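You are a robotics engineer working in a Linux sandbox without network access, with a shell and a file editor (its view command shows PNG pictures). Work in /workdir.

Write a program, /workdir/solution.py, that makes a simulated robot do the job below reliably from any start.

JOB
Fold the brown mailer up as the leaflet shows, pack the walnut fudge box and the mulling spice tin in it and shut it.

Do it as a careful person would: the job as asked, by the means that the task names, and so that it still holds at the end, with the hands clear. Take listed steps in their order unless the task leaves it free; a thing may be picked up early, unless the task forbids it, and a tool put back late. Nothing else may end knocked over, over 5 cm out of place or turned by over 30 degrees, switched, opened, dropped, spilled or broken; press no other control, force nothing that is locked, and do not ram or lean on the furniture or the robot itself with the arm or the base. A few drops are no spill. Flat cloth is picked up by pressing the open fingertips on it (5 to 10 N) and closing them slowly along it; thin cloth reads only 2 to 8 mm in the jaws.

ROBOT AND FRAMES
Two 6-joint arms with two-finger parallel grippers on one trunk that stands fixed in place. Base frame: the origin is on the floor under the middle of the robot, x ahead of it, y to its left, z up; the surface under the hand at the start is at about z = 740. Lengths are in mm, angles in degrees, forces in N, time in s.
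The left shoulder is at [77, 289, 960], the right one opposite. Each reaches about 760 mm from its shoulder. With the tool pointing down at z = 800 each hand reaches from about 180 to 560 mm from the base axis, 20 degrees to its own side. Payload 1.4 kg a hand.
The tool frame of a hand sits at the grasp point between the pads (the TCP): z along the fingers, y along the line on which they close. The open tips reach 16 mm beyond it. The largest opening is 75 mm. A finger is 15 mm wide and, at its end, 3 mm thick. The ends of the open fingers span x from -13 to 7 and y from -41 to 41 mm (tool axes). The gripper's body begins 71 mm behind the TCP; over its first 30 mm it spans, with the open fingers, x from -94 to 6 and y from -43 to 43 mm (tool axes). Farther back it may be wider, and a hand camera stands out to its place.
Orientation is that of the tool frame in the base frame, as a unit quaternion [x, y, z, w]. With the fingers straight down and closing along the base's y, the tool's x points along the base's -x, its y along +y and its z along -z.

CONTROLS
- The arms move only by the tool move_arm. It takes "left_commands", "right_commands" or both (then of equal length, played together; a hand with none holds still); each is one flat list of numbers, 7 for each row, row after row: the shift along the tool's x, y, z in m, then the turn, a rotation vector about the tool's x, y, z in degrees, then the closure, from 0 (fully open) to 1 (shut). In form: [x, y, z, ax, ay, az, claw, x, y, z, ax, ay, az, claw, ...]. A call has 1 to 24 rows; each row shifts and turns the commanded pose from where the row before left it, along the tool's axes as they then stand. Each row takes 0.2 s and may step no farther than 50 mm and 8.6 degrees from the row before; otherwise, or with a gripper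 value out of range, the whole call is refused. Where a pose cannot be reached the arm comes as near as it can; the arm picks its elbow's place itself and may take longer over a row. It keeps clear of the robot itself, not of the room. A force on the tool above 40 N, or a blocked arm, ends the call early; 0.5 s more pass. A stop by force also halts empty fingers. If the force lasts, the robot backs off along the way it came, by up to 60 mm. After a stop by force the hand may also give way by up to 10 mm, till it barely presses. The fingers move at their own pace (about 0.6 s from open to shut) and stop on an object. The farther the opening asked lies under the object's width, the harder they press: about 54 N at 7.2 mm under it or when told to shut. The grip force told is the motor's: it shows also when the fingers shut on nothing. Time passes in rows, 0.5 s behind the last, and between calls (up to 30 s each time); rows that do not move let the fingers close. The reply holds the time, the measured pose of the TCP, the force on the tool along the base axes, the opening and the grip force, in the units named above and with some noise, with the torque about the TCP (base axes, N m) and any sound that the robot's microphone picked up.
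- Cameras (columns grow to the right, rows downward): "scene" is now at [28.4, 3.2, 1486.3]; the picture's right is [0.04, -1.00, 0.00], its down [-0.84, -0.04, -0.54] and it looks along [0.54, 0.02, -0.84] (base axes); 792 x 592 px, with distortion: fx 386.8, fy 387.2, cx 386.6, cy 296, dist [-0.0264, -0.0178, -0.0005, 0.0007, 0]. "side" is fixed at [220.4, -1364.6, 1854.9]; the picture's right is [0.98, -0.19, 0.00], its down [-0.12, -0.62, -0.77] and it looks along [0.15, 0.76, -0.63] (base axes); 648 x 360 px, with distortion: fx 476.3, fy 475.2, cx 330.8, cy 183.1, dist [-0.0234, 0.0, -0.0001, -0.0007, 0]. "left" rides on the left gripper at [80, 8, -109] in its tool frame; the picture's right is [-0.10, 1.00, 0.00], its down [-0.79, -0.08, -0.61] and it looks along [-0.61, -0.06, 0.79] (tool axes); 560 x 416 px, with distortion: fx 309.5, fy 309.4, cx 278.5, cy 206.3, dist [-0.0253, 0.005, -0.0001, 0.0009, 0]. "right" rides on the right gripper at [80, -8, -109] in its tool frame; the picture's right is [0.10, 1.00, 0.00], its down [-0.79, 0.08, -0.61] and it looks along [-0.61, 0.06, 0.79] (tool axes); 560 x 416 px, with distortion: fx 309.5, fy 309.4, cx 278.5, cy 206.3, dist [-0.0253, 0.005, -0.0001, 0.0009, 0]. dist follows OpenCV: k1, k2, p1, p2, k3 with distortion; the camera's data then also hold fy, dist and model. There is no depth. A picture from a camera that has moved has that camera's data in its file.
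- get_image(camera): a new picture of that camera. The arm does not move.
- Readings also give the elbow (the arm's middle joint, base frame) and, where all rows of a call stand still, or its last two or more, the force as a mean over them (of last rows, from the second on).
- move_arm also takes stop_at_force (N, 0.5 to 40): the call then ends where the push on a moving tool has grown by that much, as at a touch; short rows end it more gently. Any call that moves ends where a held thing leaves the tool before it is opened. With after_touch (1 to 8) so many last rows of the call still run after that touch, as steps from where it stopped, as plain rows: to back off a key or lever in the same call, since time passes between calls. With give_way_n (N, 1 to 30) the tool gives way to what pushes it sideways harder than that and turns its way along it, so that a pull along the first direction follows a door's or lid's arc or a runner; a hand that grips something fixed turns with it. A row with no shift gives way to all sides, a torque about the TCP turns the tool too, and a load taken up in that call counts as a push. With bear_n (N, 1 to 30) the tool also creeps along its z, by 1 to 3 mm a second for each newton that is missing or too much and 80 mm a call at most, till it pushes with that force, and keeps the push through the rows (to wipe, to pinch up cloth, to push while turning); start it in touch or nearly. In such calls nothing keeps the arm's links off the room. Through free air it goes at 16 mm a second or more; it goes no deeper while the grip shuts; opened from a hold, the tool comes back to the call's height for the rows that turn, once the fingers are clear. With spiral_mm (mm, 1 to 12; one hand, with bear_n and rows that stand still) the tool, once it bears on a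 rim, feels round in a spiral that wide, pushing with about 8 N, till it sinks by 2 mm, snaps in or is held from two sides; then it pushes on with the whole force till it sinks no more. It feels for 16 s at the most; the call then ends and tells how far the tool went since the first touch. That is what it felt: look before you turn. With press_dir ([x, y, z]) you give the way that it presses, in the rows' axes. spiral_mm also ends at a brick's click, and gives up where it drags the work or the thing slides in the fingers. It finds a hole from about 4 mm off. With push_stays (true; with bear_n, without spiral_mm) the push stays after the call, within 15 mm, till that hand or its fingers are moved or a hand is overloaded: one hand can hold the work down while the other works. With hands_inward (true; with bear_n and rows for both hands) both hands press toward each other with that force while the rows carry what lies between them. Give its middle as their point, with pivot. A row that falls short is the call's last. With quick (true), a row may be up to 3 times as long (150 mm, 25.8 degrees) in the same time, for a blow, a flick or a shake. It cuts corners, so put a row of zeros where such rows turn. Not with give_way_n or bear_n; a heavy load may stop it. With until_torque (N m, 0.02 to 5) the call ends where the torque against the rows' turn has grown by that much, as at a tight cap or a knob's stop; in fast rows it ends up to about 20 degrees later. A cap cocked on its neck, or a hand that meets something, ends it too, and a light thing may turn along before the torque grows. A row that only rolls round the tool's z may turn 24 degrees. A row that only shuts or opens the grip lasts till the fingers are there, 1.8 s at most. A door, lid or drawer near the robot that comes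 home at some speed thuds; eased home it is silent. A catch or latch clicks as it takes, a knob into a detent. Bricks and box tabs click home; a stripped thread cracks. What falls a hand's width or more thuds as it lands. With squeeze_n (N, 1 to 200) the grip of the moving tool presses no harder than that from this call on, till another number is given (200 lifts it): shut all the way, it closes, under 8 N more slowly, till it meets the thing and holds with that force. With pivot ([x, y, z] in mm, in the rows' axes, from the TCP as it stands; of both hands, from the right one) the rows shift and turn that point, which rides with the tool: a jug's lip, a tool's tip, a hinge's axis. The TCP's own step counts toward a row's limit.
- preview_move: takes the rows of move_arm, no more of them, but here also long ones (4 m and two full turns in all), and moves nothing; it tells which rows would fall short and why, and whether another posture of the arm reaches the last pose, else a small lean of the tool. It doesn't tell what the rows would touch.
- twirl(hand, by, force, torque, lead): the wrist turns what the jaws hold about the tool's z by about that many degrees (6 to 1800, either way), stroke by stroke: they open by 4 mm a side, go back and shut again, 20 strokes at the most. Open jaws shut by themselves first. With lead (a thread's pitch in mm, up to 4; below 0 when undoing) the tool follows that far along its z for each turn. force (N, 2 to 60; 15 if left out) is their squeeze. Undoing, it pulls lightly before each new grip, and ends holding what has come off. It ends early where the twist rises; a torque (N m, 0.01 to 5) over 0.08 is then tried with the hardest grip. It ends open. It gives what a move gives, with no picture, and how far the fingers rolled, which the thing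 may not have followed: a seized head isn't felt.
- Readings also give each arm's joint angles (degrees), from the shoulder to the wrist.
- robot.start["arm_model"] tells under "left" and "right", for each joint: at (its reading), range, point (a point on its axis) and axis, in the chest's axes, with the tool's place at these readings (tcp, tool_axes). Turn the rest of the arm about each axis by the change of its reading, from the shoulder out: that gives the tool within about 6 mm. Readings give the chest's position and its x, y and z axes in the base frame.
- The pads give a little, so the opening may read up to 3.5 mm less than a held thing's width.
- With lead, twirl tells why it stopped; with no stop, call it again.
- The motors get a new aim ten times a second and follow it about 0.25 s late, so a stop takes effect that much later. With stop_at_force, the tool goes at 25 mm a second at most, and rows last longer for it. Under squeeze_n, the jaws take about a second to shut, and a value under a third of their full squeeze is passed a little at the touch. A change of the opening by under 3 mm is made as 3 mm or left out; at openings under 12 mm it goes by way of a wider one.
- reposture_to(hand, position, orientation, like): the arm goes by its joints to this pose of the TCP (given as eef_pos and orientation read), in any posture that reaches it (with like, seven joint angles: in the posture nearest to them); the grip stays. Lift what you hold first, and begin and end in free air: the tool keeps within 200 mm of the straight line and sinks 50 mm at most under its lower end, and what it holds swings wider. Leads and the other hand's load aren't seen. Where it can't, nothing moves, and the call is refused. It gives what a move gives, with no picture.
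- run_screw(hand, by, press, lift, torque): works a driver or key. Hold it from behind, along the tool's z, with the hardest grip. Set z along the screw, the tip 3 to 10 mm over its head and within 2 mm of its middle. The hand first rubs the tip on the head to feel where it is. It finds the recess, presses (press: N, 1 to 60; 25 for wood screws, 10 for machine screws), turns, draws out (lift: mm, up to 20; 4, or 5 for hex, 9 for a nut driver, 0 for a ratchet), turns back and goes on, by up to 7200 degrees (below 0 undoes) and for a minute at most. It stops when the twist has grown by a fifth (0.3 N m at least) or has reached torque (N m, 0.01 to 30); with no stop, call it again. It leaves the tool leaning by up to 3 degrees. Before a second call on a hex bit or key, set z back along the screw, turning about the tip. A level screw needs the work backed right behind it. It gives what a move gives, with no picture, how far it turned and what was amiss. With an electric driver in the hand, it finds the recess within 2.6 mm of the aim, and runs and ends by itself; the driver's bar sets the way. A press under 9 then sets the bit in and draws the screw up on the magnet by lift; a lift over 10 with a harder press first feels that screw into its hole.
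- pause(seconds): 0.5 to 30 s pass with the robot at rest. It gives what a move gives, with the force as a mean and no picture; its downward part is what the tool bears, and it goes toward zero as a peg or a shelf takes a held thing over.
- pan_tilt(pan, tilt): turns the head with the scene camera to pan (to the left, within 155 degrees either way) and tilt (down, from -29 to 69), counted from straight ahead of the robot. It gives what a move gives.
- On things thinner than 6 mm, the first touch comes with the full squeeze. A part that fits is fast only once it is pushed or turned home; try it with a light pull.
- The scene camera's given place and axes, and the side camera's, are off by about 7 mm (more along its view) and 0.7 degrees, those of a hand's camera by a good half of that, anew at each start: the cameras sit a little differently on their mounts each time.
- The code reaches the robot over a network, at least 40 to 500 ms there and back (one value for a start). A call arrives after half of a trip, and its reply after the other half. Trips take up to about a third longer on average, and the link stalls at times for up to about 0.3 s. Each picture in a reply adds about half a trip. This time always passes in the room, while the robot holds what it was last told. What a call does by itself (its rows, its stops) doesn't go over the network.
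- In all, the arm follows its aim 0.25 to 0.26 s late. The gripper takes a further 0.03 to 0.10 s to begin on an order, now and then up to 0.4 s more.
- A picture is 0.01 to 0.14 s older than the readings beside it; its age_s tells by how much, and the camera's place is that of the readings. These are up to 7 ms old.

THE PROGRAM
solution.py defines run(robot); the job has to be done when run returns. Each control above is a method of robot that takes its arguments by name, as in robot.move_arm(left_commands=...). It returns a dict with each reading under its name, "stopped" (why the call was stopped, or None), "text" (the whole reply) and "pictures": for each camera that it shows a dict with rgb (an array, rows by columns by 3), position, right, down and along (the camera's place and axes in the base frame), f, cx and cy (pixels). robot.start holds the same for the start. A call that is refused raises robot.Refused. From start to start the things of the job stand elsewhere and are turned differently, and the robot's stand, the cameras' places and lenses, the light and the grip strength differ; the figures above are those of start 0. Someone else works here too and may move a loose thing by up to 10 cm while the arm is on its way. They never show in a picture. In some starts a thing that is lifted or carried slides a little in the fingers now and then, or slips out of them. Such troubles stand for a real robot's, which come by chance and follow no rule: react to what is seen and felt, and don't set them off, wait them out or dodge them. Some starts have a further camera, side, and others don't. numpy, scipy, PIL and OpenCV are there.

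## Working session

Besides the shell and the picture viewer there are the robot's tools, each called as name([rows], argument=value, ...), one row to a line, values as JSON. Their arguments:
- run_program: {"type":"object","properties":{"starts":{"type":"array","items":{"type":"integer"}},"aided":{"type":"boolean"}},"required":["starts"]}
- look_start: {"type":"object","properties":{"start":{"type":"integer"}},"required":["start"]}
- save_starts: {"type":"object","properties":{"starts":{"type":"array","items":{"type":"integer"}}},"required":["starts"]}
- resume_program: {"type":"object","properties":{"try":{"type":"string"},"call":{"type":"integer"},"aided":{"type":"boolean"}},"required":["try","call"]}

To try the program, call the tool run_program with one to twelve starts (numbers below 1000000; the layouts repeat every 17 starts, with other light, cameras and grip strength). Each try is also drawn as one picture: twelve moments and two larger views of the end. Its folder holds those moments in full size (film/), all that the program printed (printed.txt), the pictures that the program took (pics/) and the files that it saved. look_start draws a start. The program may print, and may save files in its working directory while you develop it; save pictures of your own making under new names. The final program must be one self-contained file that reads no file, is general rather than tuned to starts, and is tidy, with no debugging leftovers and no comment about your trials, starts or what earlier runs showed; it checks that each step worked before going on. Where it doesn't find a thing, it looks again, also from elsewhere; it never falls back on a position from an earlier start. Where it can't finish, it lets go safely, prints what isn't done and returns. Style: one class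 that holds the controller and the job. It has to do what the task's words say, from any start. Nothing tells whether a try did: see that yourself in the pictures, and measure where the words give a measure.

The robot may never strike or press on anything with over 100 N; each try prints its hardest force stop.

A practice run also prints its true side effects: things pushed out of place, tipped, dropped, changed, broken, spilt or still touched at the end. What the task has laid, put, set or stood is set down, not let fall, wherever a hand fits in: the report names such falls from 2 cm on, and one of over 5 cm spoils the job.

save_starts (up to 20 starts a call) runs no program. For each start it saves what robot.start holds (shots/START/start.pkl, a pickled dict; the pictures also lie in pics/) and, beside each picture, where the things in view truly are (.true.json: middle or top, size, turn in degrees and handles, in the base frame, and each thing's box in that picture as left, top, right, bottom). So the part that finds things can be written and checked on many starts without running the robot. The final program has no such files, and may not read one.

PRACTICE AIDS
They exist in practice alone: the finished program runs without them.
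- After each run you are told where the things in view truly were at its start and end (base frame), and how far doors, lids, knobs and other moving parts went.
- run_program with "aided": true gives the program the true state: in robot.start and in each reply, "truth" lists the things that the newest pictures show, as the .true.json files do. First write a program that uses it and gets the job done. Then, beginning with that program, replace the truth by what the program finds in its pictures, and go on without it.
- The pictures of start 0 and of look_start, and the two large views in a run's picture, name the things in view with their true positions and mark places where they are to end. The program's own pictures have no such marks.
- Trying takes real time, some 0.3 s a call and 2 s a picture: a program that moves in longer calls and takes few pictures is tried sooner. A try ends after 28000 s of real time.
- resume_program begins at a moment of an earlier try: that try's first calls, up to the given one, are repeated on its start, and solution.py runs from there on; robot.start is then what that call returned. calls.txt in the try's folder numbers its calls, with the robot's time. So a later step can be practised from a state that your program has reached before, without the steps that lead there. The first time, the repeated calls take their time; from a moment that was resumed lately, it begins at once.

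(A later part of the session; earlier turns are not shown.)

```bash
cd /workdir && cat src/4_things.py src/5_fold.py src/6_sides.py
```

```text
    # ---------------------------------------------------------------- the things to pack

    def grip_for(self, hand, places):
        """The tool's pose in a thing's frame that leaves the arm most room at all the thing's places."""
        grips = []
        for flip in 0, 180:
            for lean in 0, -12, -24, 12:
                axes = rz(flip) @ ry(lean) @ DOWN
                grip = pose([0, 0, 5 + abs(lean) / 8] - axes @ (TIP + [-2, 0, 0]), axes)
                room = min(self.motors_for(hand, raised(at @ grip, lift))[1] for at in places for lift in (0, 85))
                grips.append((min(room, 15) - abs(lean) / 10, grip))
        return max(grips, key=lambda entry: entry[0])

    def carry(self, goals):
        """Take each hand's thing and set it down at its goal."""
        grips = {}
        for hand, goal in list(goals.items()):
            choices = [(*self.grip_for(hand, [self.things[hand], at]), at) for at in (goal, goal @ pose([0, 0, 0], rz(180)))]
            _, grips[hand], goals[hand] = max(choices, key=lambda choice: choice[0])
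        self.travel({hand: [Key(raised(self.things[hand] @ grips[hand], 70), OPEN)] * 2 for hand in goals})
        self.move({hand: [raised(self.things[hand] @ grips[hand], 25)] * 2 for hand in goals}, 15)
        self.settle(goals)
        self.move({hand: self.things[hand] @ grips[hand] for hand in goals}, 8)
        self.hold(goals, 4, 35, squeeze_n=8)
        self.move({hand: raised(self.key[hand].pose, 30) for hand in goals}, 10)
        self.travel({hand: raised(goal @ grips[hand], 30) for hand, goal in goals.items()})
        self.move({hand: [raised(goal @ grips[hand], 6), goal @ grips[hand]] for hand, goal in goals.items()}, 6)
        self.hold(goals, 3, OPEN)
        self.move({hand: raised(self.key[hand].pose, 70) for hand in goals}, 25)
        self.things.update(goals)

    def slide(self, goal):
        """Slide and turn the blank to the goal, between two fingertips set in opposite notches of its outline."""
        way = [self.box @ twist(twist_of(inverse(self.box) @ goal) * share) for share in np.linspace(0, 1, 5)]

        def tool(hand, diagonal, swing, box, gap=0., lift=0.):
            axes = ry(-8) @ rz(-swing * hand) @ DOWN
            point = [hand * diagonal * (63 + gap), hand * (152 + gap), lift]
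            return pose(place(box, point) - axes @ TIP, axes)

        def room(hand, diagonal, swing):
            tools = [tool(hand, diagonal, swing, box, 12, lift) for box in way[::4] for lift in (0, 55)]
            return min(min(self.motors_for(hand, at)[1], (place(at, HULL)[:, 0].min() - 165) / 2) for at in tools)

        swings = {diagonal: {hand: max((0, 30, 60, 80), key=lambda swing: min(room(hand, diagonal, swing), 12))
                             for hand in NAME} for diagonal in (1, -1)}
        diagonal = max(swings, key=lambda side: min(room(hand, side, swings[side][hand]) for hand in NAME))

        def keys(*stages):
            return {hand: [Key(tool(hand, diagonal, swings[diagonal][hand], box, gap, lift), 0, (0, 0, force))
                           for box, gap, lift, force in stages] for hand in NAME}

        self.travel(keys((way[0], 12, 55, 0), (way[0], 12, 8, 0)))
        self.move(keys((way[0], 12, 0, 0), (way[0], 12, 0, 3), *((box, -5, 0, 3) for box in way)), 9)
        for hand in NAME: self.show(hand, 'drag')
        self.angles()
        self.move(keys((goal, -5, 1, 0)))
        self.settle(NAME)
        self.move(keys((goal, 8, 1, 0), (goal, 12, 55, 0)), 14)
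        self.box = goal

    # ---------------------------------------------------------------- folding

    def pinch(self, hand, end, roll, width, pin=47, ask=None, lift=-.5, force=22.5, lean=30, v=118):
        """The waypoint with one fingertip pressed down inside a wall's crease, and the other beyond that wall.

        The end is 1 for the back wall and -1 for the front wall; the hand rolls about the pressed tip."""
        tip = np.array([5, -end * (width / 2 + 1.2), 16])
        goal = self.spot(hand, [pin * end, v, CARD + lift], ry(-end * roll) @ rx(-lean) @ rz(-90) @ DOWN, tip)
        lever = goal[:3, :3] @ (tip * [1, hand, 0]) * (1 if roll > -2 else .55)
        return Key(goal, width if ask is None else ask, wrench([0, 0, force], lever))

    def grips(self, hand):
        return self.reply[NAME[hand] + '_grasp_force'] > 3.5

    def lift_wall(self, end):
        """Pinch a wall's edge off the table and roll it up, stroke by stroke, till both hands hold it there."""
        def both(*keys):
            return {hand: [self.pinch(hand, end, *numbers, v=118 if end > 0 else 84, **options)
                           for *numbers, options in keys] for hand in NAME}

        free, top = dict(force=0), 48 if end > 0 else 40
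        self.travel(both((-3, OPEN, dict(free, lift=70)), (-3, OPEN, dict(free, lift=8))))
        self.settle(NAME)
        for _ in range(6):
            self.move(both((-3, OPEN, dict(free, lift=0)), (-4, OPEN, {})), 4)
            closing = [(-4 + k / 3, max(ask, 68), dict(ask=ask)) for k, ask in enumerate((71, 67, 63, 59.5))]
            self.move(both(*closing, (16, 66, 48, dict(ask=53, force=21)), (28, 62, 53, dict(ask=48, force=14))),
                      8, squeeze_n=8)
            self.dbg('up')
            if all(self.grips(hand) and self.opening(hand) > 50 for hand in NAME):
                self.move(both((top, 57, 58, dict(ask=48, force=12, lean=38))), 8, squeeze_n=20)
                self.dbg('top')
                if all(self.grips(hand) and self.opening(hand) > 45 for hand in NAME):
                    return
            self.move(both((16, 62, 52, dict(ask=50, force=10)), (14, OPEN, 50, dict(free, lift=0)),
                           (10, OPEN, 48, dict(free, lift=5)), (-3, OPEN, dict(free, lift=5))), 9, squeeze_n=8)
        raise Stuck('a wall does not come off the table')

    def raise_wall(self, end):
        """Bend the back or front wall well past upright by its ears, so that it stays standing when let go."""
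        def key(hand, roll, width, **options):
            return self.pinch(hand, end, roll, width, **{**dict(pin=52, lean=45, force=14), **options})

        self.lift_wall(end)
        for hand in NAME:
            loose = self.key[hand]._replace(width=OPEN, force=(0, 0, 6))
            self.move({hand: [loose, loose, key(hand, 25, 70, force=0, lift=3), key(hand, 5, 66, force=0, lift=2),
                              key(hand, 2, 62), key(hand, 1, 50), key(hand, 0, 42)]}, 9, squeeze_n=20)
            self.dbg('regrip')
        roll, width = (50, 11) if end > 0 else (45, 8)
        self.move({hand: [key(hand, 8, 28), key(hand, roll, width, lift=-1.5)] for hand in NAME}, 7)
        self.dbg('over')

        def release(hands):
            self.move({hand: [key(hand, 44, 30), key(hand, 42, 50), key(hand, 40, 66, force=0, lift=0),
                              key(hand, 40, 66, force=0, lift=6)] for hand in hands}, 2.5 if LEFT in hands else 6)
            self.dbg('loose')
            self.move({hand: key(hand, 40, 66, force=0, lift=20, v=190) for hand in hands}, 20)

        if end > 0:
            self.robot.pause(seconds=9)
            release(NAME)
        else:
            release([RIGHT])
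            self.crease_front(RIGHT)
            release([LEFT])

    def crease_front(self, hand):
        """Press the bent front wall down as far as its ears allow, so that it stays all but upright."""
        def key(angle, gap=0., force=0.):
            point = np.array([-59, 35, CARD / 2]) + ry(angle) @ [-50, 0, 0]
            touch = self.against(hand, 'front', dict(front=angle), point, rx(-20) @ rz(-90) @ DOWN,
                                 ry(angle) @ [0, 0, -1], gap)
            return touch._replace(force=self.box[:3, :3] @ [-min(force, 6), 0, force])

        self.travel({hand: [Key(raised(self.key[hand].pose, 50), 0), raised(key(110, 5).pose, 50)]})
        self.move({hand: [key(110, 5), key(120, 1), key(130, 0, 3), key(137, 0, 8), key(144, 0, 24)]}, 8)
        self.dbg('press')
        self.robot.pause(seconds=9)
        self.dbg('dwelt')
        self.move({hand: [key(137, 0, 6), key(128, 1), key(118, 4)]}, 4)
        self.move({hand: raised(key(100, 12).pose, 70)}, 20)
        self.dbg('off')

    def clamp_key(self, hand, wall, width=0., back=0., force=0., tilt=np.eye(4)):
        """The waypoint with the front wall between the jaws, standing at the given angle."""
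        axes = ry(wall - 90) @ rx(-35) @ rz(-90) @ DOWN
        point = [-59, 45, CARD / 2] + ry(wall - 90) @ [0, 0, 22 + back]
        return Key(tilt @ self.spot(hand, point, axes), width, (0, 0, force))

    def steady(self, hand, goal=None):
        """Take the front wall in the jaws, and hold the mailer down by it."""
        wall = self.folds['front', 0]
        self.travel({hand: [self.clamp_key(hand, wall, 45, 110), self.clamp_key(hand, wall, 45, 55)]})
        self.move({hand: self.clamp_key(hand, wall, 45)}, 15)
        self.settle([hand])
        self.move({hand: [self.clamp_key(hand, wall, 25, .3), self.clamp_key(hand, wall, 10)]}, squeeze_n=30)
        self.hold([hand], 2, 0)
        if goal is not None:
            start, self.box = self.clamp_key(hand, wall).pose, goal
            self.move({hand: [raised(start, 2), raised(self.clamp_key(hand, wall).pose, 2)]}, 12)
            self.settle([hand])
        self.move({hand: self.clamp_key(hand, wall, force=10)})

    def let_go(self, hand):
        wall = self.folds['front', 0]
        self.move({hand: self.clamp_key(hand, wall)})
        self.hold([hand], 2, 35)
        clear = self.clamp_key(hand, wall, 35, 70).pose
        self.move({hand: [clear, pose([0, 130 * hand, 30]) @ clear]}, 25)

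    def ear_key(self, hand, wall, angle, gap=0., push=0.):
        """The waypoint with the shut fingers against an ear's outside, low down and near its end."""
        end, folds = (1 if wall == 'back' else -1), {wall: self.folds[wall, 0], wall + ' ear': angle}
        frame = panel_frames({(wall, 0): folds[wall], (wall + ' ear', LEFT): angle})[wall + ' ear', LEFT]
        low, high = place(frame, [(end * 59, 134, 0), (end * 119, 134, 0)])
        point = low + (high - low) * max(.2, (20 - low[2]) / (high - low)[2])
        swing = np.interp(angle, [0, 140], [15, 35] if end > 0 else [12, 15])
        axes = rz(swing) @ rx(-52) @ rz(30 - swing if end > 0 else np.interp(angle, [0, 90], [-15, 5])) @ DOWN
        return self.against(hand, wall + ' ear', folds, point, axes, -frame[:3, 2], gap, push * (1 + angle / 75))

    def fold_ear(self, hand, wall):
        """Sweep an ear round well past square, so that it stays in."""
        start = self.ear_key(hand, wall, self.folds.get((wall + ' ear', hand), 0), 10)
        outside = start._replace(pose=self.box @ pose([0, 45 * hand, 25]) @ inverse(self.box) @ start.pose)
        self.travel({hand: [outside._replace(pose=raised(outside.pose, 60)), outside]})
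        self.move({hand: [start] + [self.ear_key(hand, wall, angle, push=1) for angle in range(10, 151, 10)]}, 11)
        self.dbg('ear', [hand])
        self.robot.pause(seconds=2)
        loose = [self.ear_key(hand, wall, angle, (150 - angle) / 10) for angle in range(135, 59, -15)]
        self.move({hand: loose + [self.box @ pose([0, 50 * hand, 45]) @ inverse(self.box) @ loose[-1].pose]}, 18)
        self.folds[wall + ' ear', hand] = 78
        self.dbg('loose', [hand])

    def under_key(self, hand, angle, radius, gap=0., push=0.):
        """The waypoint with the shut fingers against the outside of the side panels, standing straight at the angle."""
        point = np.array([-10, 98.2, CARD / 2]) + rx(angle) @ [0, radius, 0]
        return self.against(hand, 'inner', dict(outer=angle), point, ry(-15) @ rx(-48) @ DOWN, rx(angle) @ [0, 0, -1],
                            gap, push)

    def fork_key(self, hand, u, v, z, lean, pitch, width, force=(0, 0, 0)):
        """The waypoint with the inner fingertip at a point, and the other finger outside the side wall."""
        goal = self.spot(hand, [u, v, z], rx(-lean) @ ry(-pitch) @ DOWN, [3, -width / 2, 16])
        return Key(goal, width, self.box[:3, :3] @ (np.array(force) * [1, hand, 1]))

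    def raise_side(self, hand):
        """Tip the mailer to get the fingers under a side's panels, and stand those upright."""
        axes, held = ry(-15) @ rx(-48) @ DOWN, self.key[-hand]
        edge = self.box @ pose([0, -227 * hand, 0])
        tilt = edge @ pose([0, 0, 1], rx(4.5 * hand)) @ inverse(edge)
        self.travel({hand: [Key(self.spot(hand, [-10, 250, 80], axes), 0), self.spot(hand, [-10, 245, 20], axes)]})
        self.move({-hand: [held.pose, tilt @ held.pose], hand: self.spot(hand, [-10, 240, 11], axes)}, 5)
        self.settle([hand])
        self.dbg('tilt')
        self.move({hand: self.spot(hand, [-10, 210, 9], axes)}, 10)
        self.move({-hand: [held.pose, held]}, 5)
        self.dbg('under')
        stages = (20, 108), (35, 108), (50, 104), (65, 95), (80, 88), (88, 85)
        self.move({hand: [self.under_key(hand, angle, radius, push=1.5) for angle, radius in stages]}, 12)
        self.dbg('side', [hand])

    def bend_side(self, hand):
        """Bend the inner wall over with one finger, while the other keeps the outer wall upright."""
        stages = ((-5, 88, 97, 48, 20, 25), (0, 68.5, 98, 48, 28, 47), (0, 58, 84, 45, 32, 59),
                  (0, 55, 71, 38, 35, 57), (0, 56, 60, 32, 35, 53))
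        self.move({hand: [self.fork_key(hand, *stage) for stage in stages]}, 7, squeeze_n=200)
        self.dbg('bent', [hand])

    def lock_side(self, hand):
        """Roll the inner wall down, squeeze its tabs to their slots, and press them home with the gripper's body."""
        def straddle(z, width, force=0):
            return Key(self.spot(hand, [25, 94.5, z], ry(-48) @ DOWN), width, (0, 0, force))

        stages = (5, 59, 50, 25, 38, 45), (15, 71, 33, 12, 42, 30), (25, 81, 24, 4, 46, 20)
        self.move({hand: [self.fork_key(hand, *stage) for stage in stages]}, 6)
        self.dbg('fork', [hand])
        self.move({hand: straddle(22, 14)}, 3)
        self.hold([hand], 5, 0)
        self.dbg('shut', [hand])
        self.hold([hand], 2, 0, squeeze_n=7)
        self.heard = ''
        for z, force in (18, 6), (15.5, 11), (14, 15), (12, 18):
            self.move({hand: straddle(z, 0, force)}, 2)
            self.dbg('pressed', [hand])
            if 'click' in self.heard or self.felt(hand)[2] > 28:
                break
        self.move({hand: [straddle(16, 16), straddle(22, 28)]}, 3, squeeze_n=200)
        self.move({hand: straddle(85, 28)}, 15)
        self.dbg('off', [hand])

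    def ear_clamp(self, hand, wall, width=0., back=0., force=0.):
        """The waypoint with a back ear between the jaws, with the back wall at the given angle."""
        axes = ry(48 - min(wall, 90)) @ DOWN
        point = np.array([59, 95, CARD / 2]) + ry(-wall) @ [20, 0, 34] - axes[:, 2] * back
        return Key(self.spot(hand, point, axes, TIP + [2, 0, 0]), width, (0, 0, force))

    def prop_back(self, hand):
        """Take a back ear in the jaws, and hold the back wall upright by it."""
        wall = self.folds['back', 0]
        self.travel({hand: [self.ear_clamp(hand, wall, 35, 90), self.ear_clamp(hand, wall, 35, 50)]})
        self.move({hand: self.ear_clamp(hand, wall, 35)}, 15)
        self.settle([hand])
        self.hold([hand], 3, 0)
        self.dbg('clamped', [hand])
        self.move({hand: [self.ear_clamp(hand, angle, force=force)
                          for angle, force in zip(np.linspace(wall, 95, 5)[1:], (4, 7, 9, 10))]}, 3)
        self.dbg('propped', [hand])
        self.move({hand: self.ear_clamp(hand, 85, force=3)}, 2)
        self.dbg('eased', [hand])

    def unprop(self, hand):
        self.move({hand: self.ear_clamp(hand, 90)})
        self.hold([hand], 2, 30)
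        self.move({hand: raised(self.key[hand].pose, 80)}, 20)
        self.folds['back', 0] = 88
```

```bash
cd /workdir && cat src/2_see.py src/3_cal.py dev/harness.py dev/mk.sh dev/e26.py dev/e27.py dev/e24.py
```

```text
    # ---------------------------------------------------------------- pictures

    @staticmethod
    def given_pose(picture):
        axes = np.column_stack([picture['right'], picture['down'], picture['along']])
        return pose(picture['position'], nearest_rotation(axes))

    def look(self, hand=None):
        """A picture from a hand's camera, or else the head's, with the camera's true pose."""
        name = NAME.get(hand, 'scene')
        picture = dict(self.robot.get_image(camera=name)['pictures'][name])
        if hand:
            picture['pose'] = self.where(hand) @ self.mount[hand] @ twist(self.error[hand][11:17])
        else:
            picture['pose'] = self.scene_fix @ self.given_pose(picture)
        picture['smooth'] = gaussian_filter(picture['rgb'].astype(np.float32), (.7, .7, 0))
        return picture

    @staticmethod
    def project(picture, points, camera=None):
        local = place(inverse(picture['pose'] if camera is None else camera), points)
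        x, y = np.moveaxis(local[..., :2] / np.maximum(local[..., 2:], 1e-3), -1, 0)
        k1, k2, p1, p2 = picture.get('dist', [0] * 4)[:4]
        r2 = np.minimum(x * x + y * y, 2.5)
        gain = 1 + k1 * r2 + k2 * r2 * r2
        column = (x * gain + 2 * p1 * x * y + p2 * (r2 + 2 * x * x)) * picture['f'] + picture['cx']
        row = (y * gain + p1 * (r2 + 2 * y * y) + 2 * p2 * x * y) * picture.get('fy', picture['f']) + picture['cy']
        return np.stack([column, row], -1)

    @staticmethod
    def blank_outline():
        half = np.array(OUTLINE, float)
        return np.vstack([half, (half * [1, -1])[-2:0:-1]])

    def outline_points(self):
        """Points along the flat blank's free edges, with their outward normals."""
        corners, points, normals = self.blank_outline(), [], []
        for a, b in zip(corners, np.roll(corners, -1, 0)):
            length = np.linalg.norm(b - a)
            for share in np.linspace(3, length - 3, max(2, int(length / 4))) / length if length >= 9 else []:
                u, v = a + share * (b - a)
                if not (55 < abs(u) < 63 and 95 < abs(v) < 152):
                    points.append([u, v, CARD])
                    normals.append([(a - b)[1] / length, (b - a)[0] / length, 0])
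        return np.array(points), np.array(normals)

    def card_edges(self, picture, camera, points, normals, reach):
        """Where brown gives way to the table near each point: pixels, their normals, and which count."""
        pixels = self.project(picture, points, camera)
        along = self.project(picture, points + np.cross(normals, [0, 0, 1]), camera) - pixels
        across = along[:, ::-1] * [1, -1] / (np.linalg.norm(along, axis=1)[:, None] + 1e-9)
        across *= np.sign((across * (self.project(picture, points + normals, camera) - pixels)).sum(1))[:, None]
        steps = np.arange(-reach - 4, reach + 4.1, .5)
        probes = pixels[:, None] + across[:, None] * steps[:, None]
        red, green, blue = (map_coordinates(picture['smooth'][..., k], [probes[..., 1], probes[..., 0]], order=1,
                                            mode='nearest') for k in range(3))
        light = (red + green + blue) / 3
        fall = (np.roll(red - blue, 2, 1) - np.roll(red - blue, -2, 1)) / (np.roll(light, 4, 1) + 25)
        fall[:, :8] = fall[:, -8:] = 0
        index, best = np.arange(len(points)), np.clip(fall.argmax(1), 8, len(steps) - 9)
        before, peak, after = (fall[index, best + k] for k in (-1, 0, 1))
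        offset = steps[best] + np.clip(.25 * (before - after) / np.minimum(before - 2 * peak + after, -1e-6), -.5, .5)
        size = picture['rgb'].shape[1::-1]
        good = (place(inverse(camera), points)[:, 2] > 20) & ((pixels > 4) & (pixels < np.array(size) - 5)).all(1)
        good &= (peak > .07) & (light[index, best + 8] > .35 * light[index, best - 6]) & (light[index, best - 6] > 25)
        return pixels + across * offset[:, None], across, good

    def sight_blank(self, picture, reaches=(36, 28, 20, 12, 6, 3, 3)):
        """The camera's pose in the flat blank's frame, the weight of that fit, and its count of edge points."""
        points, normals = self.outline_points()
        camera = inverse(self.box) @ picture['pose']
        for reach in reaches:
            edges, across, good = self.card_edges(picture, camera, points, normals, reach)

            def misses(x):
                pixels = self.project(picture, points[good], camera @ twist(x))
                return np.r_[((pixels - edges[good]) * across[good]).sum(1), x * np.repeat([.02, .07], 3)]

            fit = least_squares(misses, np.zeros(6), loss='cauchy', f_scale=max(.5, reach / 6))
            camera = camera @ twist(fit.x)
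        slopes = np.column_stack([(misses(step) - misses(0 * step)) / 1e-3 for step in np.eye(6) * 1e-3])
        spread = np.linalg.inv(slopes.T @ slopes) * 1.5 ** 2 + np.diag(np.repeat([.3, .09], 3) ** 2)
        matched = np.abs(fit.fun[:-6]) < 1
        return camera, np.linalg.cholesky(np.linalg.inv(spread)).T, matched.sum() * (matched.sum() > .6 * good.sum())

    # ---------------------------------------------------------------- calibration

    def viewpoints(self, hand, count):
        """Well spread postures from which the hand's camera sees the blank, in a short order."""
        random, found = np.random.default_rng(1), []
        while len(found) < 6 * count:
            axes = turn([*random.normal(0, 23, 2), 0]) @ rz(random.uniform(-150, 90) * hand) @ DOWN
            sight = axes @ self.mount[hand][:3, 2]
            target = place(self.box, [random.uniform(-20, 130), random.uniform(-40, 100) * hand, 0])
            camera = target - sight * random.uniform(200, 300)
            goal = pose(camera - axes @ self.mount[hand][:3, 3], axes)
            if sight[2] > -.65 or goal[2, 3] < TABLE + 85:
                continue
            q, room = self.motors_for(hand, goal)
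            ahead = np.r_[self.chain(hand, q)[1][3:, 0], camera[0], goal[0, 3]]
            if room > 9 and q[2] > 42 and 225 < ahead.min() and ahead.max() < self.box[0, 3] + 260:
                found.append((q, goal))
        chosen = [min(found, key=lambda view: view[1][2, 2])]
        while len(chosen) < count:
            chosen.append(max(found, key=lambda view: min(np.linalg.norm(view[0] - q) for q, _ in chosen)))
        order = [chosen.pop(0)]
        while chosen:
            order.append(chosen.pop(int(np.argmin([np.abs(q - order[-1][0]).max() for q, _ in chosen]))))
        return [q for q, _ in order]

    def see_fingertips(self, hand, pictures):
        """The pixels of the open fingers' ends, which stand dark against all that was seen."""
        light = gaussian_filter(np.max([picture['rgb'].mean(2) for picture in pictures], 0), .5)
        camera, found = self.mount[hand] @ twist(self.error[hand][11:17]), []
        for side in (1, -1):
            point = np.array([5.5, side * (OPEN / 2 + 1.3), 15.5])
            column, row = self.project(pictures[0], point, camera).astype(int) - [20, 25]
            window = cv2.resize(light[row:row + 45, column:column + 40], None, fx=4, fy=4)
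            rows, columns = np.nonzero(window < (np.percentile(window, 2) + np.percentile(window, 70)) / 2)
            if len(rows) and rows.min() > 8:
                top = rows < rows.min() + 5
                found.append((point, (np.array([columns[top].mean(), rows.min()]) - 1.5) / 4 + [column, row]))
        return found

    def fit_arm(self, hand, sights, tips=(), touches=()):
        """Fit the arm's errors to its sights of the blank and its fingertips, and to its touches."""
        sags = [self.sag(hand, sight['q']) for sight in sights]

        def misses(x):
            error = TYPICAL + x * SPREAD
            base, mount, out = self.base(hand, error), self.mount[hand] @ twist(error[11:17]), [x]
            for sight, sag in zip(sights, sags):
                seen = sight['box'] @ pose(sight['camera'][:3, 3] * (1 + error[17]), sight['camera'][:3, :3])
                camera = base @ self.chain(hand, sight['q'] + error[:6] + sag)[0] @ mount
                out.append(sight['weight'] @ twist_of(inverse(seen) @ camera))
            for point, pixel in tips:
                out.append((self.project(sights[0]['picture'], point, mount) - pixel) / .6)
            for q, height in touches:
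                out.append([(place(base @ self.chain(hand, q + error[:6])[0], TIP)[2] - height) / .3])
            return np.concatenate(out)

        fit = least_squares(misses, (self.error[hand] - TYPICAL) / SPREAD, loss='cauchy' if touches else 'soft_l1',
                            f_scale=2.5, max_nfev=8)
        self.error[hand] = TYPICAL + fit.x * SPREAD
        self.key[hand] = self.key[hand]._replace(pose=self.true_pose(hand, self.joints[hand]))
        return np.percentile(np.abs(fit.fun), 80)

    def calibrate(self, hand):
        """Learn where the hand and its camera truly are, with the flat blank as the gauge."""
        sights, touches, lags = [], [], []
        for q in self.viewpoints(hand, 12):
            self.travel({hand: [Key(self.true_pose(hand, q), OPEN)] * 2})
            picture = self.look(hand)
            lags.append((self.command[hand], self.reading(hand)))
            camera, weight, count = self.sight_blank(picture)
            if count > 50:
                sights.append(dict(q=self.motors(hand), box=self.box, camera=camera, weight=weight, picture=picture))
                self.fit_arm(hand, sights)
        if len(sights) < 6:
            raise Stuck(f'the {NAME[hand]} camera does not see the blank')
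        slip = least_squares(lambda x: np.ravel([twist_of(inverse(read) @ twist(x) @ aim) * np.repeat([1, 3], 3)
                                                 for aim, read in lags]), np.zeros(6)).x
        self.command[hand] = twist(slip) @ self.command[hand]
        tips = self.see_fingertips(hand, [sight['picture'] for sight in sights])
        self.fit_arm(hand, sights, tips)
        points = (0, 130), (20, 20), (-80, 50), (90, 70), (0, 195), (-25, 60), (170, 100), (-90, 115)
        goals = [pose(place(self.box, [u, v * hand, CARD + TIP[2]]), rz(-20 * hand) @ DOWN) for u, v in points]
        for goal in [goal for goal in goals if goal[0, 3] > 230 and self.reaches(hand, [raised(goal, 30), goal], 4)][:3]:
            self.travel({hand: [Key(raised(goal, 30), 0), raised(goal, 8)]})
            self.move({hand: [goal, Key(raised(goal, -1), force=(0, 0, 10))]}, 3)
            q = self.motors(hand)
            if self.felt(hand)[2] > 5:
                touches.append((q + self.sag(hand, q, self.felt(hand)), TABLE + CARD))
            self.move({hand: [goal, raised(goal, 30)]}, 15)
        miss = self.fit_arm(hand, sights, tips, touches)
        self.park([hand])
        self.dbg_cal = (sights, tips, touches, slip, miss)
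        return miss < 2.5



# ======================================================================== DEV
import pickle, base64, time, zlib
np.set_printoptions(precision=1, suppress=True, linewidth=170)
class Spy:
    def __init__(s, robot, n=0):
        s.t=0; s.r=robot; s.start=robot.start; s.n=n; s.truth={}; s.seen=[]; s.Refused=robot.Refused; s.note(robot.start)
    def note(s,r):
        for t in r.get('truth') or []: s.truth[t['name'].replace('brown mailer ','')]=t
        s.seen=[t['name'].replace('brown mailer ','') for t in r.get('truth') or []]; s.t=r.get('time_s',getattr(s,'t',0))
    def __getattr__(s,name):
        def call(**kw):
            r=getattr(s.r,name)(**kw); s.n+=1; s.note(r)
            odd=[l for l in r['text'].split('\n') if l and not any(l.startswith(x) for x in ('time_s','left_','right_','chest','head','left joints','right joints'))]
            if odd and name!='get_image': print('  [%d]'%s.n,' | '.join(odd)[:300])
            return r
        return call
class Dev(MailerJob):
    def __init__(s, robot, state=None):
        s.pics=[]
        if state is None: MailerJob.__init__(s, Spy(robot))
        else:
            d=pickle.loads(zlib.decompress(base64.b64decode(state))); s.robot=Spy(robot,d.pop('_n')); s.robot.truth={**d.pop('_truth'),**s.robot.truth}; s.things={}; s.heard=''; s.folds={}; s.__dict__.update(d); s.key={h:Key(*k) for h,k in s.key.items()}; s.reply=robot.start
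    def mark(s,name):
        s.hold([LEFT],1)
        d={k:v for k,v in s.__dict__.items() if k not in('robot','reply','pics') and not k.startswith('dbg')}; d['key']={h:tuple(k) for h,k in s.key.items()}; d['_n']=s.robot.n; d['_truth']=s.robot.truth
        open(f'state_{name}.txt','w').write(base64.b64encode(zlib.compress(pickle.dumps(d))).decode()); print(f'== {name}: call {s.robot.n} t={s.robot.t} cpu={time.process_time():.0f}')
    def look(s,hand=None):
        p=MailerJob.look(s,hand); s.pics.append({**{k:v for k,v in p.items() if k!='smooth'},'n':s.robot.n,'hand':hand,'box':s.box,'truth':dict(s.robot.truth),'seen':s.robot.seen,'tools':{h:(s.where(h),s.opening(h)) for h in NAME},'q':{h:s.motors(h) for h in NAME}}); return p
    def dump(s): pickle.dump(s.pics,open('pics.pkl','wb'))
    def show(s,h,tag=''):
        W=inverse(s.box)@s.where(h); K=inverse(s.box)@s.key[h].pose
        print(f'{s.robot.n} {tag} {NAME[h][0]} tip',place(W,TIP),'err',place(W,TIP)-place(K,TIP),'rot',turn_of(W[:3,:3]@K[:3,:3].T),'F',s.felt(h),'w',s.opening(h),'g',s.reply[NAME[h]+'_grasp_force'])
    def angles(s,tag=''):
        ab=lambda n:''.join(w[0] for w in n.split()) if ' ' in n else n
        m=s.robot.truth.get('brown mailer')
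        if 'back wall' not in s.robot.seen:
            w=[place(inverse(s.true_box()),s.robot.truth[n]['centre']) for n in ('left back ear','right back ear','left lid wing','right lid wing') if n in s.robot.seen]
            tag+=' (bw~%s)'%[round(np.degrees(np.arctan2(p[2]-1.5,p[0]-59))) for p in w]
        print(f'{s.robot.n} {tag} box',m['centre'],m['yaw'],m['tilt'],' '.join(f"{ab(n)}={t['now']:.0f}" for n,t in sorted(s.robot.truth.items()) if 'now' in t and n in s.robot.seen and abs(t['now'])>=.5))
    def true_box(s):
        if type(s.robot.r).__name__=='Fake' and s.box is not None: return s.box
        m=s.robot.truth['brown mailer']; return pose([m['centre'][0],m['centre'][1],TABLE],rz(m['yaw']+90))
    def true_things(s):
        for h,t in THINGS.items():
            m=s.robot.truth[t.name]; s.things[h]=pose([*m['centre'][:2],TABLE],rz(m['yaw']))
    def items(s,tag=''): print(tag,[(s.robot.truth[t.name]['centre'],s.robot.truth[t.name]['yaw'],s.robot.truth[t.name]['tilt']) for t in THINGS.values()])
    def dbg(s,tag,hands=(LEFT,RIGHT)):
        s.angles(tag); B=inverse(s.true_box())
        print('    ',' '.join(f"{NAME[h][0]} "+'/'.join(str(np.round(place(B@s.where(h),[5,k*(s.opening(h)/2+1.2),16]),1).tolist()) for k in ((1,-1) if s.opening(h)>8 else (0,)))+f" F{s.felt(h).round().astype(int).tolist()} w{s.opening(h):.0f} g{s.reply[NAME[h]+'_grasp_force']:.0f}" for h in hands).replace(', ',','))
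#!/bin/bash
# usage: mk.sh experiment.py [state file]
cd /workdir; cat src/[0-8]*.py dev/harness.py > solution.py
if [ -n "$2" ]; then echo "STATE='$(cat $2)'" >> solution.py; else echo "STATE=None" >> solution.py; fi
cat $1 >> solution.py; cat src/[0-8]*.py dev/harness.py > dev/job.py; python3 -c "import ast;ast.parse(open('solution.py').read())"
def run(robot):
    j=Dev(robot)
    try: job(j)
    except Stuck as e: print('STUCK',e); j.dbg('stuck')
    j.dump()
def job(j):
    j.park(); p=j.look(); j.box=j.true_box(); j.true_things()
    cam,w,n=j.sight_blank(p); j.scene_fix=j.box@cam@inverse(p['pose'])
    for h in NAME: j.calibrate(h); print('cal',j.dbg_cal[4])
    j.look(); j.box=j.true_box(); j.true_things(); j.mark('cal')
    j.carry({h:pose([360,390*h,TABLE]) for h in NAME}); j.park(); j.look(); j.items('parked')
    goal=pose([np.clip(380,j.box[0,3]-90,j.box[0,3]+75),0,TABLE])
    for k in range(3):
        j.drag(goal); j.park(); j.look(); j.angles('dragged'); j.box=j.true_box(); e=twist_of(inverse(goal)@j.box)
        if np.abs(e[:2]).max()<20 and abs(e[5])<5: break
    j.mark('std')
    for end in (1,-1):
        j.raise_wall(end); j.park(); j.look(); j.angles('parked'); j.box=j.true_box(); j.mark('w%d'%end)
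    j.folds={('front',0):max(70,j.robot.truth.get('front wall',{'now':84})['now'])+3,('back',0):66}
    for h in (LEFT,RIGHT):
        j.steady(-h,pose([400,0,TABLE]) if h==LEFT else None); j.dbg('steady',[-h])
        for wall in ('back','front'): j.fold_ear(h,wall)
        j.park([h]); j.let_go(-h); j.look(); j.angles('free'); j.box=j.true_box()
    j.mark('ears'); h=RIGHT; j.folds['back',0]=60
    j.steady(-h); j.raise_side(h); j.bend_side(h); j.let_go(-h); j.prop_back(-h); j.mark('propped'); j.lock_side(h); j.unprop(-h); j.park([-h]); j.angles('free'); j.box=j.true_box(); j.mark('side1')
    if 'click' not in j.heard: return
    h=LEFT; j.steady(-h,pose([400,0,TABLE])); j.raise_side(h); j.bend_side(h); j.mark('bent2'); j.lock_side(h); j.let_go(-h); j.park(); j.look(); j.angles('free'); j.box=j.true_box(); j.mark('side2')
def run(robot):
    j=Dev(robot,STATE)
    try: job(j)
    except Stuck as e: print('STUCK',e); j.dbg('stuck')
    j.dump()
def job(j):
    for k in range(2):
        j.true_things(); G={h:pose([360,390*h,TABLE]) for h in NAME if np.linalg.norm(j.things[h][:2,3]-[360,390*h])>30}
        if G: j.carry(G); j.park(); j.look(); j.items('parked')
    goal=pose([np.clip(380,j.box[0,3]-90,j.box[0,3]+75),0,TABLE])
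    for k in range(3):
        j.slide(goal); j.park(); j.look(); j.angles('dragged'); j.box=j.true_box(); e=twist_of(inverse(goal)@j.box)
        if np.abs(e[:2]).max()<15 and abs(e[5])<4: break
    j.mark('std'); end=1
    def both(*keys): return {h:[j.pinch(h,end,*n,**o) for *n,o in keys] for h in NAME}
    free=dict(force=0)
    j.travel(both((-3,OPEN,dict(free,lift=70)),(-3,OPEN,dict(free,lift=8)))); j.settle(NAME); j.dbg('above')
    j.move(both((-3,OPEN,dict(free,lift=0)),(-4,OPEN,{})),4); j.dbg('down')
    j.move(both(*[(-4+k/3,max(a,68),dict(ask=a)) for k,a in enumerate((71,67,63,59.5))]),8,squeeze_n=8); j.dbg('closed')
    j.move(both((5,66,48,dict(ask=55,force=21))),4); j.dbg('5')
    j.move(both((16,66,48,dict(ask=53,force=21))),8); j.dbg('16')
    j.move(both((28,62,53,dict(ask=48,force=14))),8); j.dbg('28')
def run(robot):
    j=Dev(robot,STATE); h=RIGHT; j.folds['back',0]=60
    j.steady(-h); j.raise_side(h); j.bend_side(h); j.let_go(-h); j.dbg('let go',[h]); j.prop_back(-h); j.mark('propped'); j.lock_side(h); j.unprop(-h); j.park([-h]); j.angles('free'); j.box=j.true_box(); j.mark('side1')
    if j.robot.truth['right outer wall']['now']<85: return
    h=LEFT; j.steady(-h,pose([400,0,TABLE])); j.raise_side(h); j.bend_side(h); j.mark('bent2'); j.lock_side(h); j.let_go(-h); j.park(); j.look(); j.angles('free'); j.box=j.true_box(); j.mark('side2'); j.dump()
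```

```bash
cd /workdir && cat dev/geo.py dev/fake.py dev/sheet.py; tail -60 runs/051_start4/printed.txt | cut -c1-260
```

```text
from fake import *
j=MailerJob(Fake(9))
def at(x,y=0,yaw=0): j.box=pose([x,y,TABLE],rz(yaw)); return j.box
def room(hand,M,q=None):
    best=(-99,None)
    for q0 in ([q] if q is not None else [None]):
        q_,r=j.motors_for(hand,M,q0)
        if r>best[0] or best[1] is None: best=(r,q_)
    return best
def F(**k):
    out={}
    for n,a in k.items():
        s=(1,) if n.endswith('L') else (-1,) if n.endswith('R') else (1,-1); n=n.rstrip('LR').replace('_',' ')
        for x in ((0,) if n in WHOLE else s): out[n,x]=a
    return out
from scipy.optimize import minimize
_s={}
def cloud(w):
    w=round(w)
    if w not in _s:
        P,L=hand_cloud(w); _,i=np.unique(np.round(P/np.where(P[:,2:]>-25,2.,5.)),axis=0,return_index=True); _s[w]=P[i]
    return _s[w]
def dists(folds,M,w,zmax=17,skip=()):
    """least distance of the hand (part behind zmax) to each panel, table, deck"""
    P=cloud(w); P=P[P[:,2]<zmax]; W=place(M,P); out={'table':W[:,2].min()-TABLE,'deck':(np.maximum(W[:,0]-170,W[:,2]-900)-10).min()}
    for k,Fr in panel_frames(folds).items():
        if k[0] in skip: continue
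        Q=place(inverse(j.box@Fr),W); h=np.abs(Q[:,2]-1.5)-1.5; c=panel_corners(*k); m=(h<20)&(Q[:,:2]>c.min(0)-20).all(1)&(Q[:,:2]<c.max(0)+20).all(1)
        if m.any():
            d=polydist(Q[m,:2],c); h=h[m]; out[k[0]+' LR'[k[1]].strip()]=np.where((d<0)&(h<0),np.maximum(d,h)-np.minimum(-d,8),np.hypot(np.maximum(d,0),np.maximum(h,0))).min()
    return out
def brief(d,lim=10): return ' '.join(f'{k}={v:.0f}' for k,v in sorted(d.items(),key=lambda t:t[1]) if v<lim)
import sys; sys.path.insert(0,'/workdir/dev')
from job import *
from scipy.spatial import ConvexHull
def boxpts(x,y,z): return np.array([[a,b,c] for a in x for b in y for c in z],float)
def hand_parts(w):
    parts=[]
    for s in(1,-1):
        sec=[(16,-3,6,2.5),(0,-15,6,5),(-20,-35,6,10),(-35,-50,6,18),(-52,-94,6,28),(-66,-94,6,28)]
        for a,b in zip(sec,sec[1:]):
            parts.append(('f%+d'%s,np.vstack([boxpts([x0,x1],[s*w/2,s*min(w/2+t,max(52,w/2+18))],[z]) for z,x0,x1,t in(a,b)])))
    parts.append(('rail',boxpts([-94,6],[-52,52],[-66,-100])))
    t=np.linspace(0,6.28,10); parts.append(('motor',np.array([[-44+31*np.cos(a),31*np.sin(a),z] for a in t for z in(-100,-190)])))
    parts.append(('wrist',boxpts([-80,-8],[-40,40],[-190,-275])))
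    parts.append(('cam',boxpts([69,91],[-19,19],[-98,-122]))); parts.append(('stalk',np.vstack([boxpts([70,80],[-6,6],[-112,-120]),boxpts([-15,-5],[-6,6],[-135,-145])])))
    return parts
_c={}
def hand_cloud(w):
    w=round(w)
    if w not in _c:
        P=[];L=[]
        for n,p in hand_parts(w):
            for tri in ConvexHull(p).simplices:
                a,b,c=p[tri]; k=int(max(np.linalg.norm(b-a),np.linalg.norm(c-a),np.linalg.norm(c-b))/(2.5 if n[0]=='f' else 6))+1
                g=np.array([(i/k,j/k) for i in range(k+1) for j in range(k+1-i)]); q=a+g[:,:1]*(b-a)+g[:,1:]*(c-a); P.append(q); L+=[n]*len(q)
        P=np.vstack(P); _,i=np.unique(np.round(P/1.5),axis=0,return_index=True); _c[w]=(P[i],np.array(L)[i])
    return _c[w]
def polydist(P,c):
    d=np.full(len(P),1e9); ins=np.ones(len(P),bool); sg=np.sign(np.sum(c[:,0]*np.roll(c[:,1],-1)-c[:,1]*np.roll(c[:,0],-1)))
    for a,b in zip(c,np.roll(c,-1,0)):
        e=b-a; t=np.clip((P-a)@e/(e@e),0,1); d=np.minimum(d,np.linalg.norm(P-a-t[:,None]*e,axis=1)); ins&=sg*(e[0]*(P[:,1]-a[1])-e[1]*(P[:,0]-a[0]))>=0
    return np.where(ins,-d,d)
def clear(B,folds,M,w,lim=8):
    P,L=hand_cloud(w); W=place(M,P); out={}
    def rec(n,d):
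        i=d.argmin()
        if d[i]<lim: out[n]=(round(float(d[i]),1),f'{L[i]}@{P[i,2]:.0f}' if L[i][0]=='f' else str(L[i]))
    rec('table',W[:,2]-TABLE); rec('deck',np.maximum(W[:,0]-152,W[:,2]-895)-10)
    for k,Fr in panel_frames(folds).items():
        Q=place(inverse(B@Fr),W); d=polydist(Q[:,:2],panel_corners(*k)); h=np.abs(Q[:,2]-1.5)-1.5
        rec(k[0]+' LR'[k[1]].strip(),np.where((d<0)&(h<0),np.maximum(d,h),np.hypot(np.maximum(d,0),np.maximum(h,0))))
    return out
def handgap(A,wa,Bm,wb):
    from scipy.spatial import cKDTree
    return cKDTree(place(A,hand_cloud(wa)[0][::3])).query(place(Bm,hand_cloud(wb)[0][::3]))[0].min()
def draw(B,folds,tools,az=200,el=25,size=(420,330),sc=.8,ctr=(20,0,70)):
    a,e=np.radians([az,el]); d=np.array([np.cos(a)*np.cos(e),np.sin(a)*np.cos(e),np.sin(e)]); r=unit(np.cross([0,0,1],d)); u=np.cross(d,r)
    im=np.full((size[1],size[0],3),235,np.uint8); zb=np.full(im.shape[:2],-1e9); faces=[]
    for k,Fr in panel_frames(folds).items():
        c=panel_corners(*k); faces.append((place(Fr,np.c_[c,np.full(len(c),1.5)]),np.array([215,170,110]),1))
    for (M,w),col in zip(tools,([90,110,200],[90,180,110])):
        for n,p in hand_parts(w):
            for t in ConvexHull(p).simplices: faces.append((place(inverse(B)@M,p[t]),np.array(col),0))
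    gy,gx=np.mgrid[:size[1],:size[0]]
    for f,col,ed in faces:
        q=np.c_[(f-ctr)@r*sc+size[0]/2,-(f-ctr)@u*sc+size[1]/2]; n=np.cross(f[1]-f[0],f[-1]-f[0]); n/=np.linalg.norm(n)+1e-9
        m=np.zeros(im.shape[:2],np.uint8); cv2.fillPoly(m,[np.round(q).astype(np.int32)],1)
        if ed: cv2.polylines(m,[np.round(q).astype(np.int32)],True,2)
        c=np.linalg.lstsq(np.c_[q,np.ones(len(q))],f@d,rcond=None)[0]; ok=m>0; z=np.full(m.shape,-1e9); z[ok]=np.clip(c[0]*gx[ok]+c[1]*gy[ok]+c[2],(f@d).min(),(f@d).max()); ok&=z>zb
        zb[ok]=z[ok]; im[ok]=col*(.55+.45*abs(n@unit([.3,.5,.8]))); im[ok&(m==2)]=40
    return im
def sheet(ims,cols,name='/workdir/tmp/a.png'):
    h=max(i.shape[0] for i in ims); w=max(i.shape[1] for i in ims); rows=(len(ims)+cols-1)//cols; o=np.zeros((rows*h,cols*w,3),np.uint8)
    for k,i in enumerate(ims): o[k//cols*h:k//cols*h+i.shape[0],k%cols*w:k%cols*w+i.shape[1]]=i
    cv2.imwrite(name,o[...,::-1])
class Refused(Exception): pass
class Fake:
    Refused=Refused
    def __init__(s,n=9,state=None):
        s.start=pickle.load(open(f'/workdir/shots/{n}/start.pkl','rb')); s.k=MailerJob(s); s.r=dict(s.start); s.t=0
        import json; s.start['truth']=s.truth=json.load(open(f'/workdir/shots/{n}/pics/000_scene.true.json'))['things']
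        m=s.truth[0]; s.B=pose([*m['centre'][:2],TABLE],rz(m['yaw']+90)); s.cmd=dict(s.k.command); s.q=dict(s.k.joints); s.w={h:75 for h in NAME}; s.trace=[]
        if state:
            d=pickle.loads(zlib.decompress(base64.b64decode(state))); s.cmd=dict(d['command']); s.q=dict(d['joints']); s.k.error=d['error']; s.B=d['box']; s.w={h:d['key'][h][1] for h in NAME}
            s.truth=list(d['_truth'].values()); s.start={**s.start,**s.reply(),'pictures':s.start['pictures']}
    def reply(s):
        r=dict(time_s=round(s.t,1),stopped=None,text='',truth=s.truth,pictures={})
        for h,n in NAME.items():
            q=np.zeros(7); q[JOINTS]=s.q[h]
            r.update({n+'_eef_pos':s.cmd[h][:3,3],n+'_orientation':Rotation.from_matrix(s.cmd[h][:3,:3]).as_quat(),n+'_joint angles':q,n+'_width':s.w[h],n+'_ft_force':[0,0,0.],n+"_grasp_force":5,n+'_moment':[0,0,0]})
        return r
    def move_arm(s,left_commands=None,right_commands=None,**kw):
        C={h:np.reshape(c,(-1,7)) for h,c in((1,left_commands),(-1,right_commands)) if c is not None}; n={len(c) for c in C.values()}; assert len(n)==1; n=n.pop(); assert n<=24
        for i in range(n):
            for h,c in C.items():
                x=c[i]
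                if np.linalg.norm(x[:3])>.05 or np.linalg.norm(x[3:6])>8.6: raise Refused(f'row too long {x}')
                s.cmd[h]=s.cmd[h]@twist(np.r_[x[:3]*1000,x[3:6]]); s.q[h],e=s.k.solve(h,s.cmd[h],s.q[h]); s.w[h]=max(75*(1-x[6]),55*(47<75*(1-x[6])<49)); assert e<1
            s.t+=.2
        s.t+=.7; return s.reply()
    def pause(s,seconds): return s.reply()
    def get_image(s,camera):
        p=dict(s.start['pictures'][camera]); h={'left':1,'right':-1}.get(camera)
        if h:
            C=s.k.true_pose(h,s.q[h])@s.k.mount[h]; p.update(position=C[:3,3],right=C[:3,0],down=C[:3,1],along=C[:3,2])
        C=s.k.given_pose(p); im=np.zeros_like(p['rgb']); im[:]=(150,155,135); o=s.k.blank_outline(); o=np.vstack([a+(b-a)*np.linspace(0,1,8)[:,None] for a,b in zip(o,np.roll(o,-1,0))])
        cv2.fillPoly(im,[(s.k.project(p,place(s.B,np.c_[o,o[:,0]*0+3]),C).clip(-3e3,3e3)*16).astype(np.int32)],(205,165,110),cv2.LINE_AA,4)
        if h:
            for n,pt in hand_parts(s.w[h])[:10]: cv2.fillConvexPoly(im,cv2.convexHull((s.k.project(p,pt,s.k.mount[h])*16).astype(np.int32)),(50,50,50),cv2.LINE_AA,4)
        p['rgb']=im; return dict(pictures={camera:p},text='',stopped=None,truth=s.truth)
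if __name__=='__main__':
    import runpy,os; os.chdir('/workdir/tmp'); g=runpy.run_path('/workdir/solution.py'); g['run'](Fake(int(sys.argv[1]),g.get('STATE')))
import sys,glob,cv2,numpy as np
d=sys.argv[1]; fs=sorted(glob.glob(f'/workdir/runs/{d}*/pics/*.png')); sel=[fs[int(i)] for i in sys.argv[3:]] or fs; cols=int(sys.argv[2])
ims=[]
for f in sel:
    im=cv2.imread(f)
    if 'scene' in f: im=cv2.resize(im[130:130+277,210:210+373],(560,416),interpolation=cv2.INTER_CUBIC)
    im=cv2.resize(im,(560,416)); im=(255*(im/255.)**.8).astype(np.uint8); cv2.putText(im,f.split('/')[-1][:-4],(5,15),0,.5,(0,255,255),1); ims.append(im)
while len(ims)%cols: ims.append(ims[0]*0)
cv2.imwrite('/workdir/tmp/a.png',np.vstack([np.hstack(ims[i:i+cols]) for i in range(0,len(ims),cols)]))
parked [([359.0, 391.0, 750.0], 1.0, 0), ([365.0, -389.0, 749.0], 0.0, 0)]
86 drag l tip [-73.4 165.9   1.2] err [-39.7  -2.6   1.2] rot [-2.   9.1  1.8] F [-9.4 -1.1 14.9] w 0.0 g 45.5
86 drag r tip [151.7 -90.6   0.5] err [-11.5 -11.8   0.5] rot [-2.8  2.5  0.4] F [-6.4 -3.8  5.7] w 0.0 g 17.4
86  box [315.0, -2.0, 742.0] -90.0 0 
91 dragged (bw~[1, 1]) box [348.0, 1.0, 742.0] -90.0 0 rbe=1
== std: call 92 t=189.2 cpu=2
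94 above box [348.0, 1.0, 742.0] -90.0 0 rbe=1
     l [123.2,118.4,6.1]/[46.0,118.1,10.2] F[0,0,1] w75 g0 r [47.0,-118.3,10.4]/[124.4,-118.4,6.1] F[-1,-1,0] w75 g0
95 down box [348.0, 1.0, 742.0] -90.0 0 rbe=1
     l [124.9,119.0,-0.6]/[48.4,120.4,3.6] F[-5,3,28] w74 g0 r [49.3,-120.1,3.7]/[125.8,-118.7,-0.7] F[-6,-3,29] w74 g0
96 closed box [350.0, 1.0, 742.0] -90.0 0 rbe=1
     l [117.4,119.2,-0.1]/[50.8,119.9,2.3] F[3,2,26] w64 g10 r [53.3,-118.2,2.6]/[117.6,-118.0,0.4] F[1,-2,24] w62 g13
97 5 box [350.0, 1.0, 742.0] -90.0 0 bw=8 lbe=2 rbe=3
     l [119.1,118.1,11.0]/[53.2,118.7,3.4] F[2,3,23] w64 g8 r [53.9,-117.9,2.7]/[117.6,-117.7,9.6] F[0,-3,24] w62 g10
98 16 box [350.0, 1.0, 742.0] -90.0 0 bw=19 lbe=6 rbe=7
     l [114.8,118.4,23.2]/[52.0,119.0,3.6] F[-1,4,25] w63 g5 r [55.3,-117.8,4.0]/[115.8,-117.5,22.9] F[0,-3,22] w61 g8
99 28 box [349.0, 0.0, 742.0] -89.0 0 bw=26 lbe=9 rbe=-0
     l [111.3,117.5,34.2]/[61.8,118.3,6.2] F[2,0,8] w54 g6 r [56.5,-117.5,4.8]/[100.0,-117.9,27.6] F[-4,-2,16] w47 g0
```

View /workdir/start0/pics/000_scene.png

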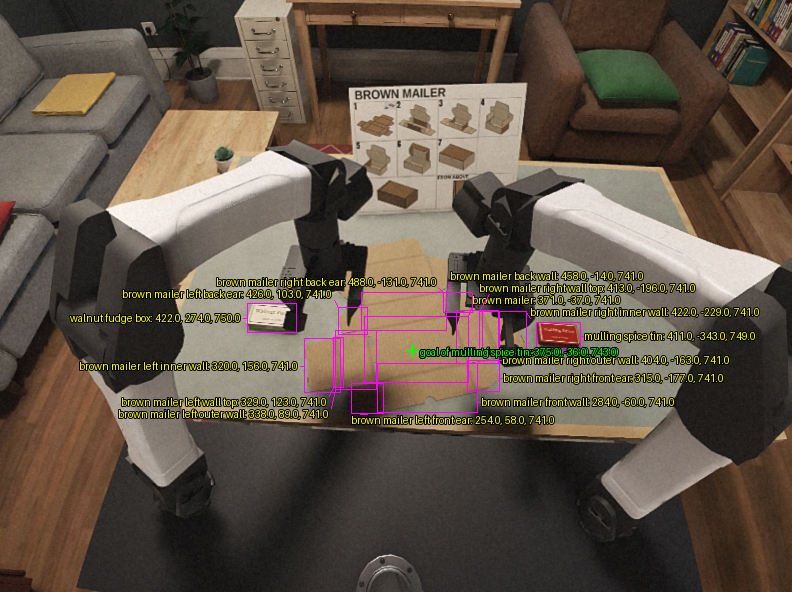

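```bash
cd /workdir && ls -la --time-style=full-iso runs/051_start4 runs/048_start9 runs/042_start9 | grep -v "^d" | cut -c30-; dev/mk.sh dev/e24.py runs/042_start9/state_ears.txt && timeout 300 python3 dev/fake.py 9 2>&1 | tail -5 | cut -c1-200
```

```text
4133 1970-01-01 00:00:00.000000000 +0000 calls.txt
0896 1970-01-01 00:00:00.000000000 +0000 film.png
9795 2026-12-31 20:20:01.344065316 +0000 pics.pkl
6774 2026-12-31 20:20:01.343830836 +0000 printed.txt
2444 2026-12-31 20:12:27.143881367 +0000 solution.py
4600 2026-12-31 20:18:20.903900946 +0000 state_ears.txt
4568 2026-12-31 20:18:40.198259166 +0000 state_prop.txt
4664 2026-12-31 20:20:01.343830836 +0000 state_rolled.txt
4736 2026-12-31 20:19:12.838406152 +0000 state_up.txt
4668 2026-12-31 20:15:38.935601136 +0000 state_walls.txt



4363 1970-01-01 00:00:00.000000000 +0000 calls.txt
6632 1970-01-01 00:00:00.000000000 +0000 film.png
8549 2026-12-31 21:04:03.653887442 +0000 pics.pkl
2627 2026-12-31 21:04:01.955723581 +0000 printed.txt
3857 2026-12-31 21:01:52.187772400 +0000 solution.py
4676 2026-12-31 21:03:49.328301206 +0000 state_shut.txt



1947 1970-01-01 00:00:00.000000000 +0000 calls.txt
2157 1970-01-01 00:00:00.000000000 +0000 film.png
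5120 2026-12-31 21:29:03.067129225 +0000 pics.pkl
1445 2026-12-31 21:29:03.063786895 +0000 printed.txt
6276 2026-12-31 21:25:55.617362691 +0000 solution.py
4608 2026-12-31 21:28:46.212413910 +0000 state_std.txt
     r [-14.3,-112.8,-18.6] F[0,0,0] w0 g5
207 off box [399.0, 0.0, 741.0] -90.0 0 bw=59 fw=84 lbe=86 lfe=88 llw=-6 lwt=1 rbe=89 rfe=84 riw=0 rlw=-11 rwt=1
     r [21.6,-79.3,81.3]/[21.6,-109.7,81.3] F[0,0,0] w28 g5
211 free box [399.0, 0.0, 741.0] -90.0 0 bw=59 fw=84 lbe=86 lfe=88 llw=-6 lwt=1 rbe=89 rfe=84 riw=0 rlw=-11 rwt=1
== side1: call 212 t=67.4 cpu=1
```

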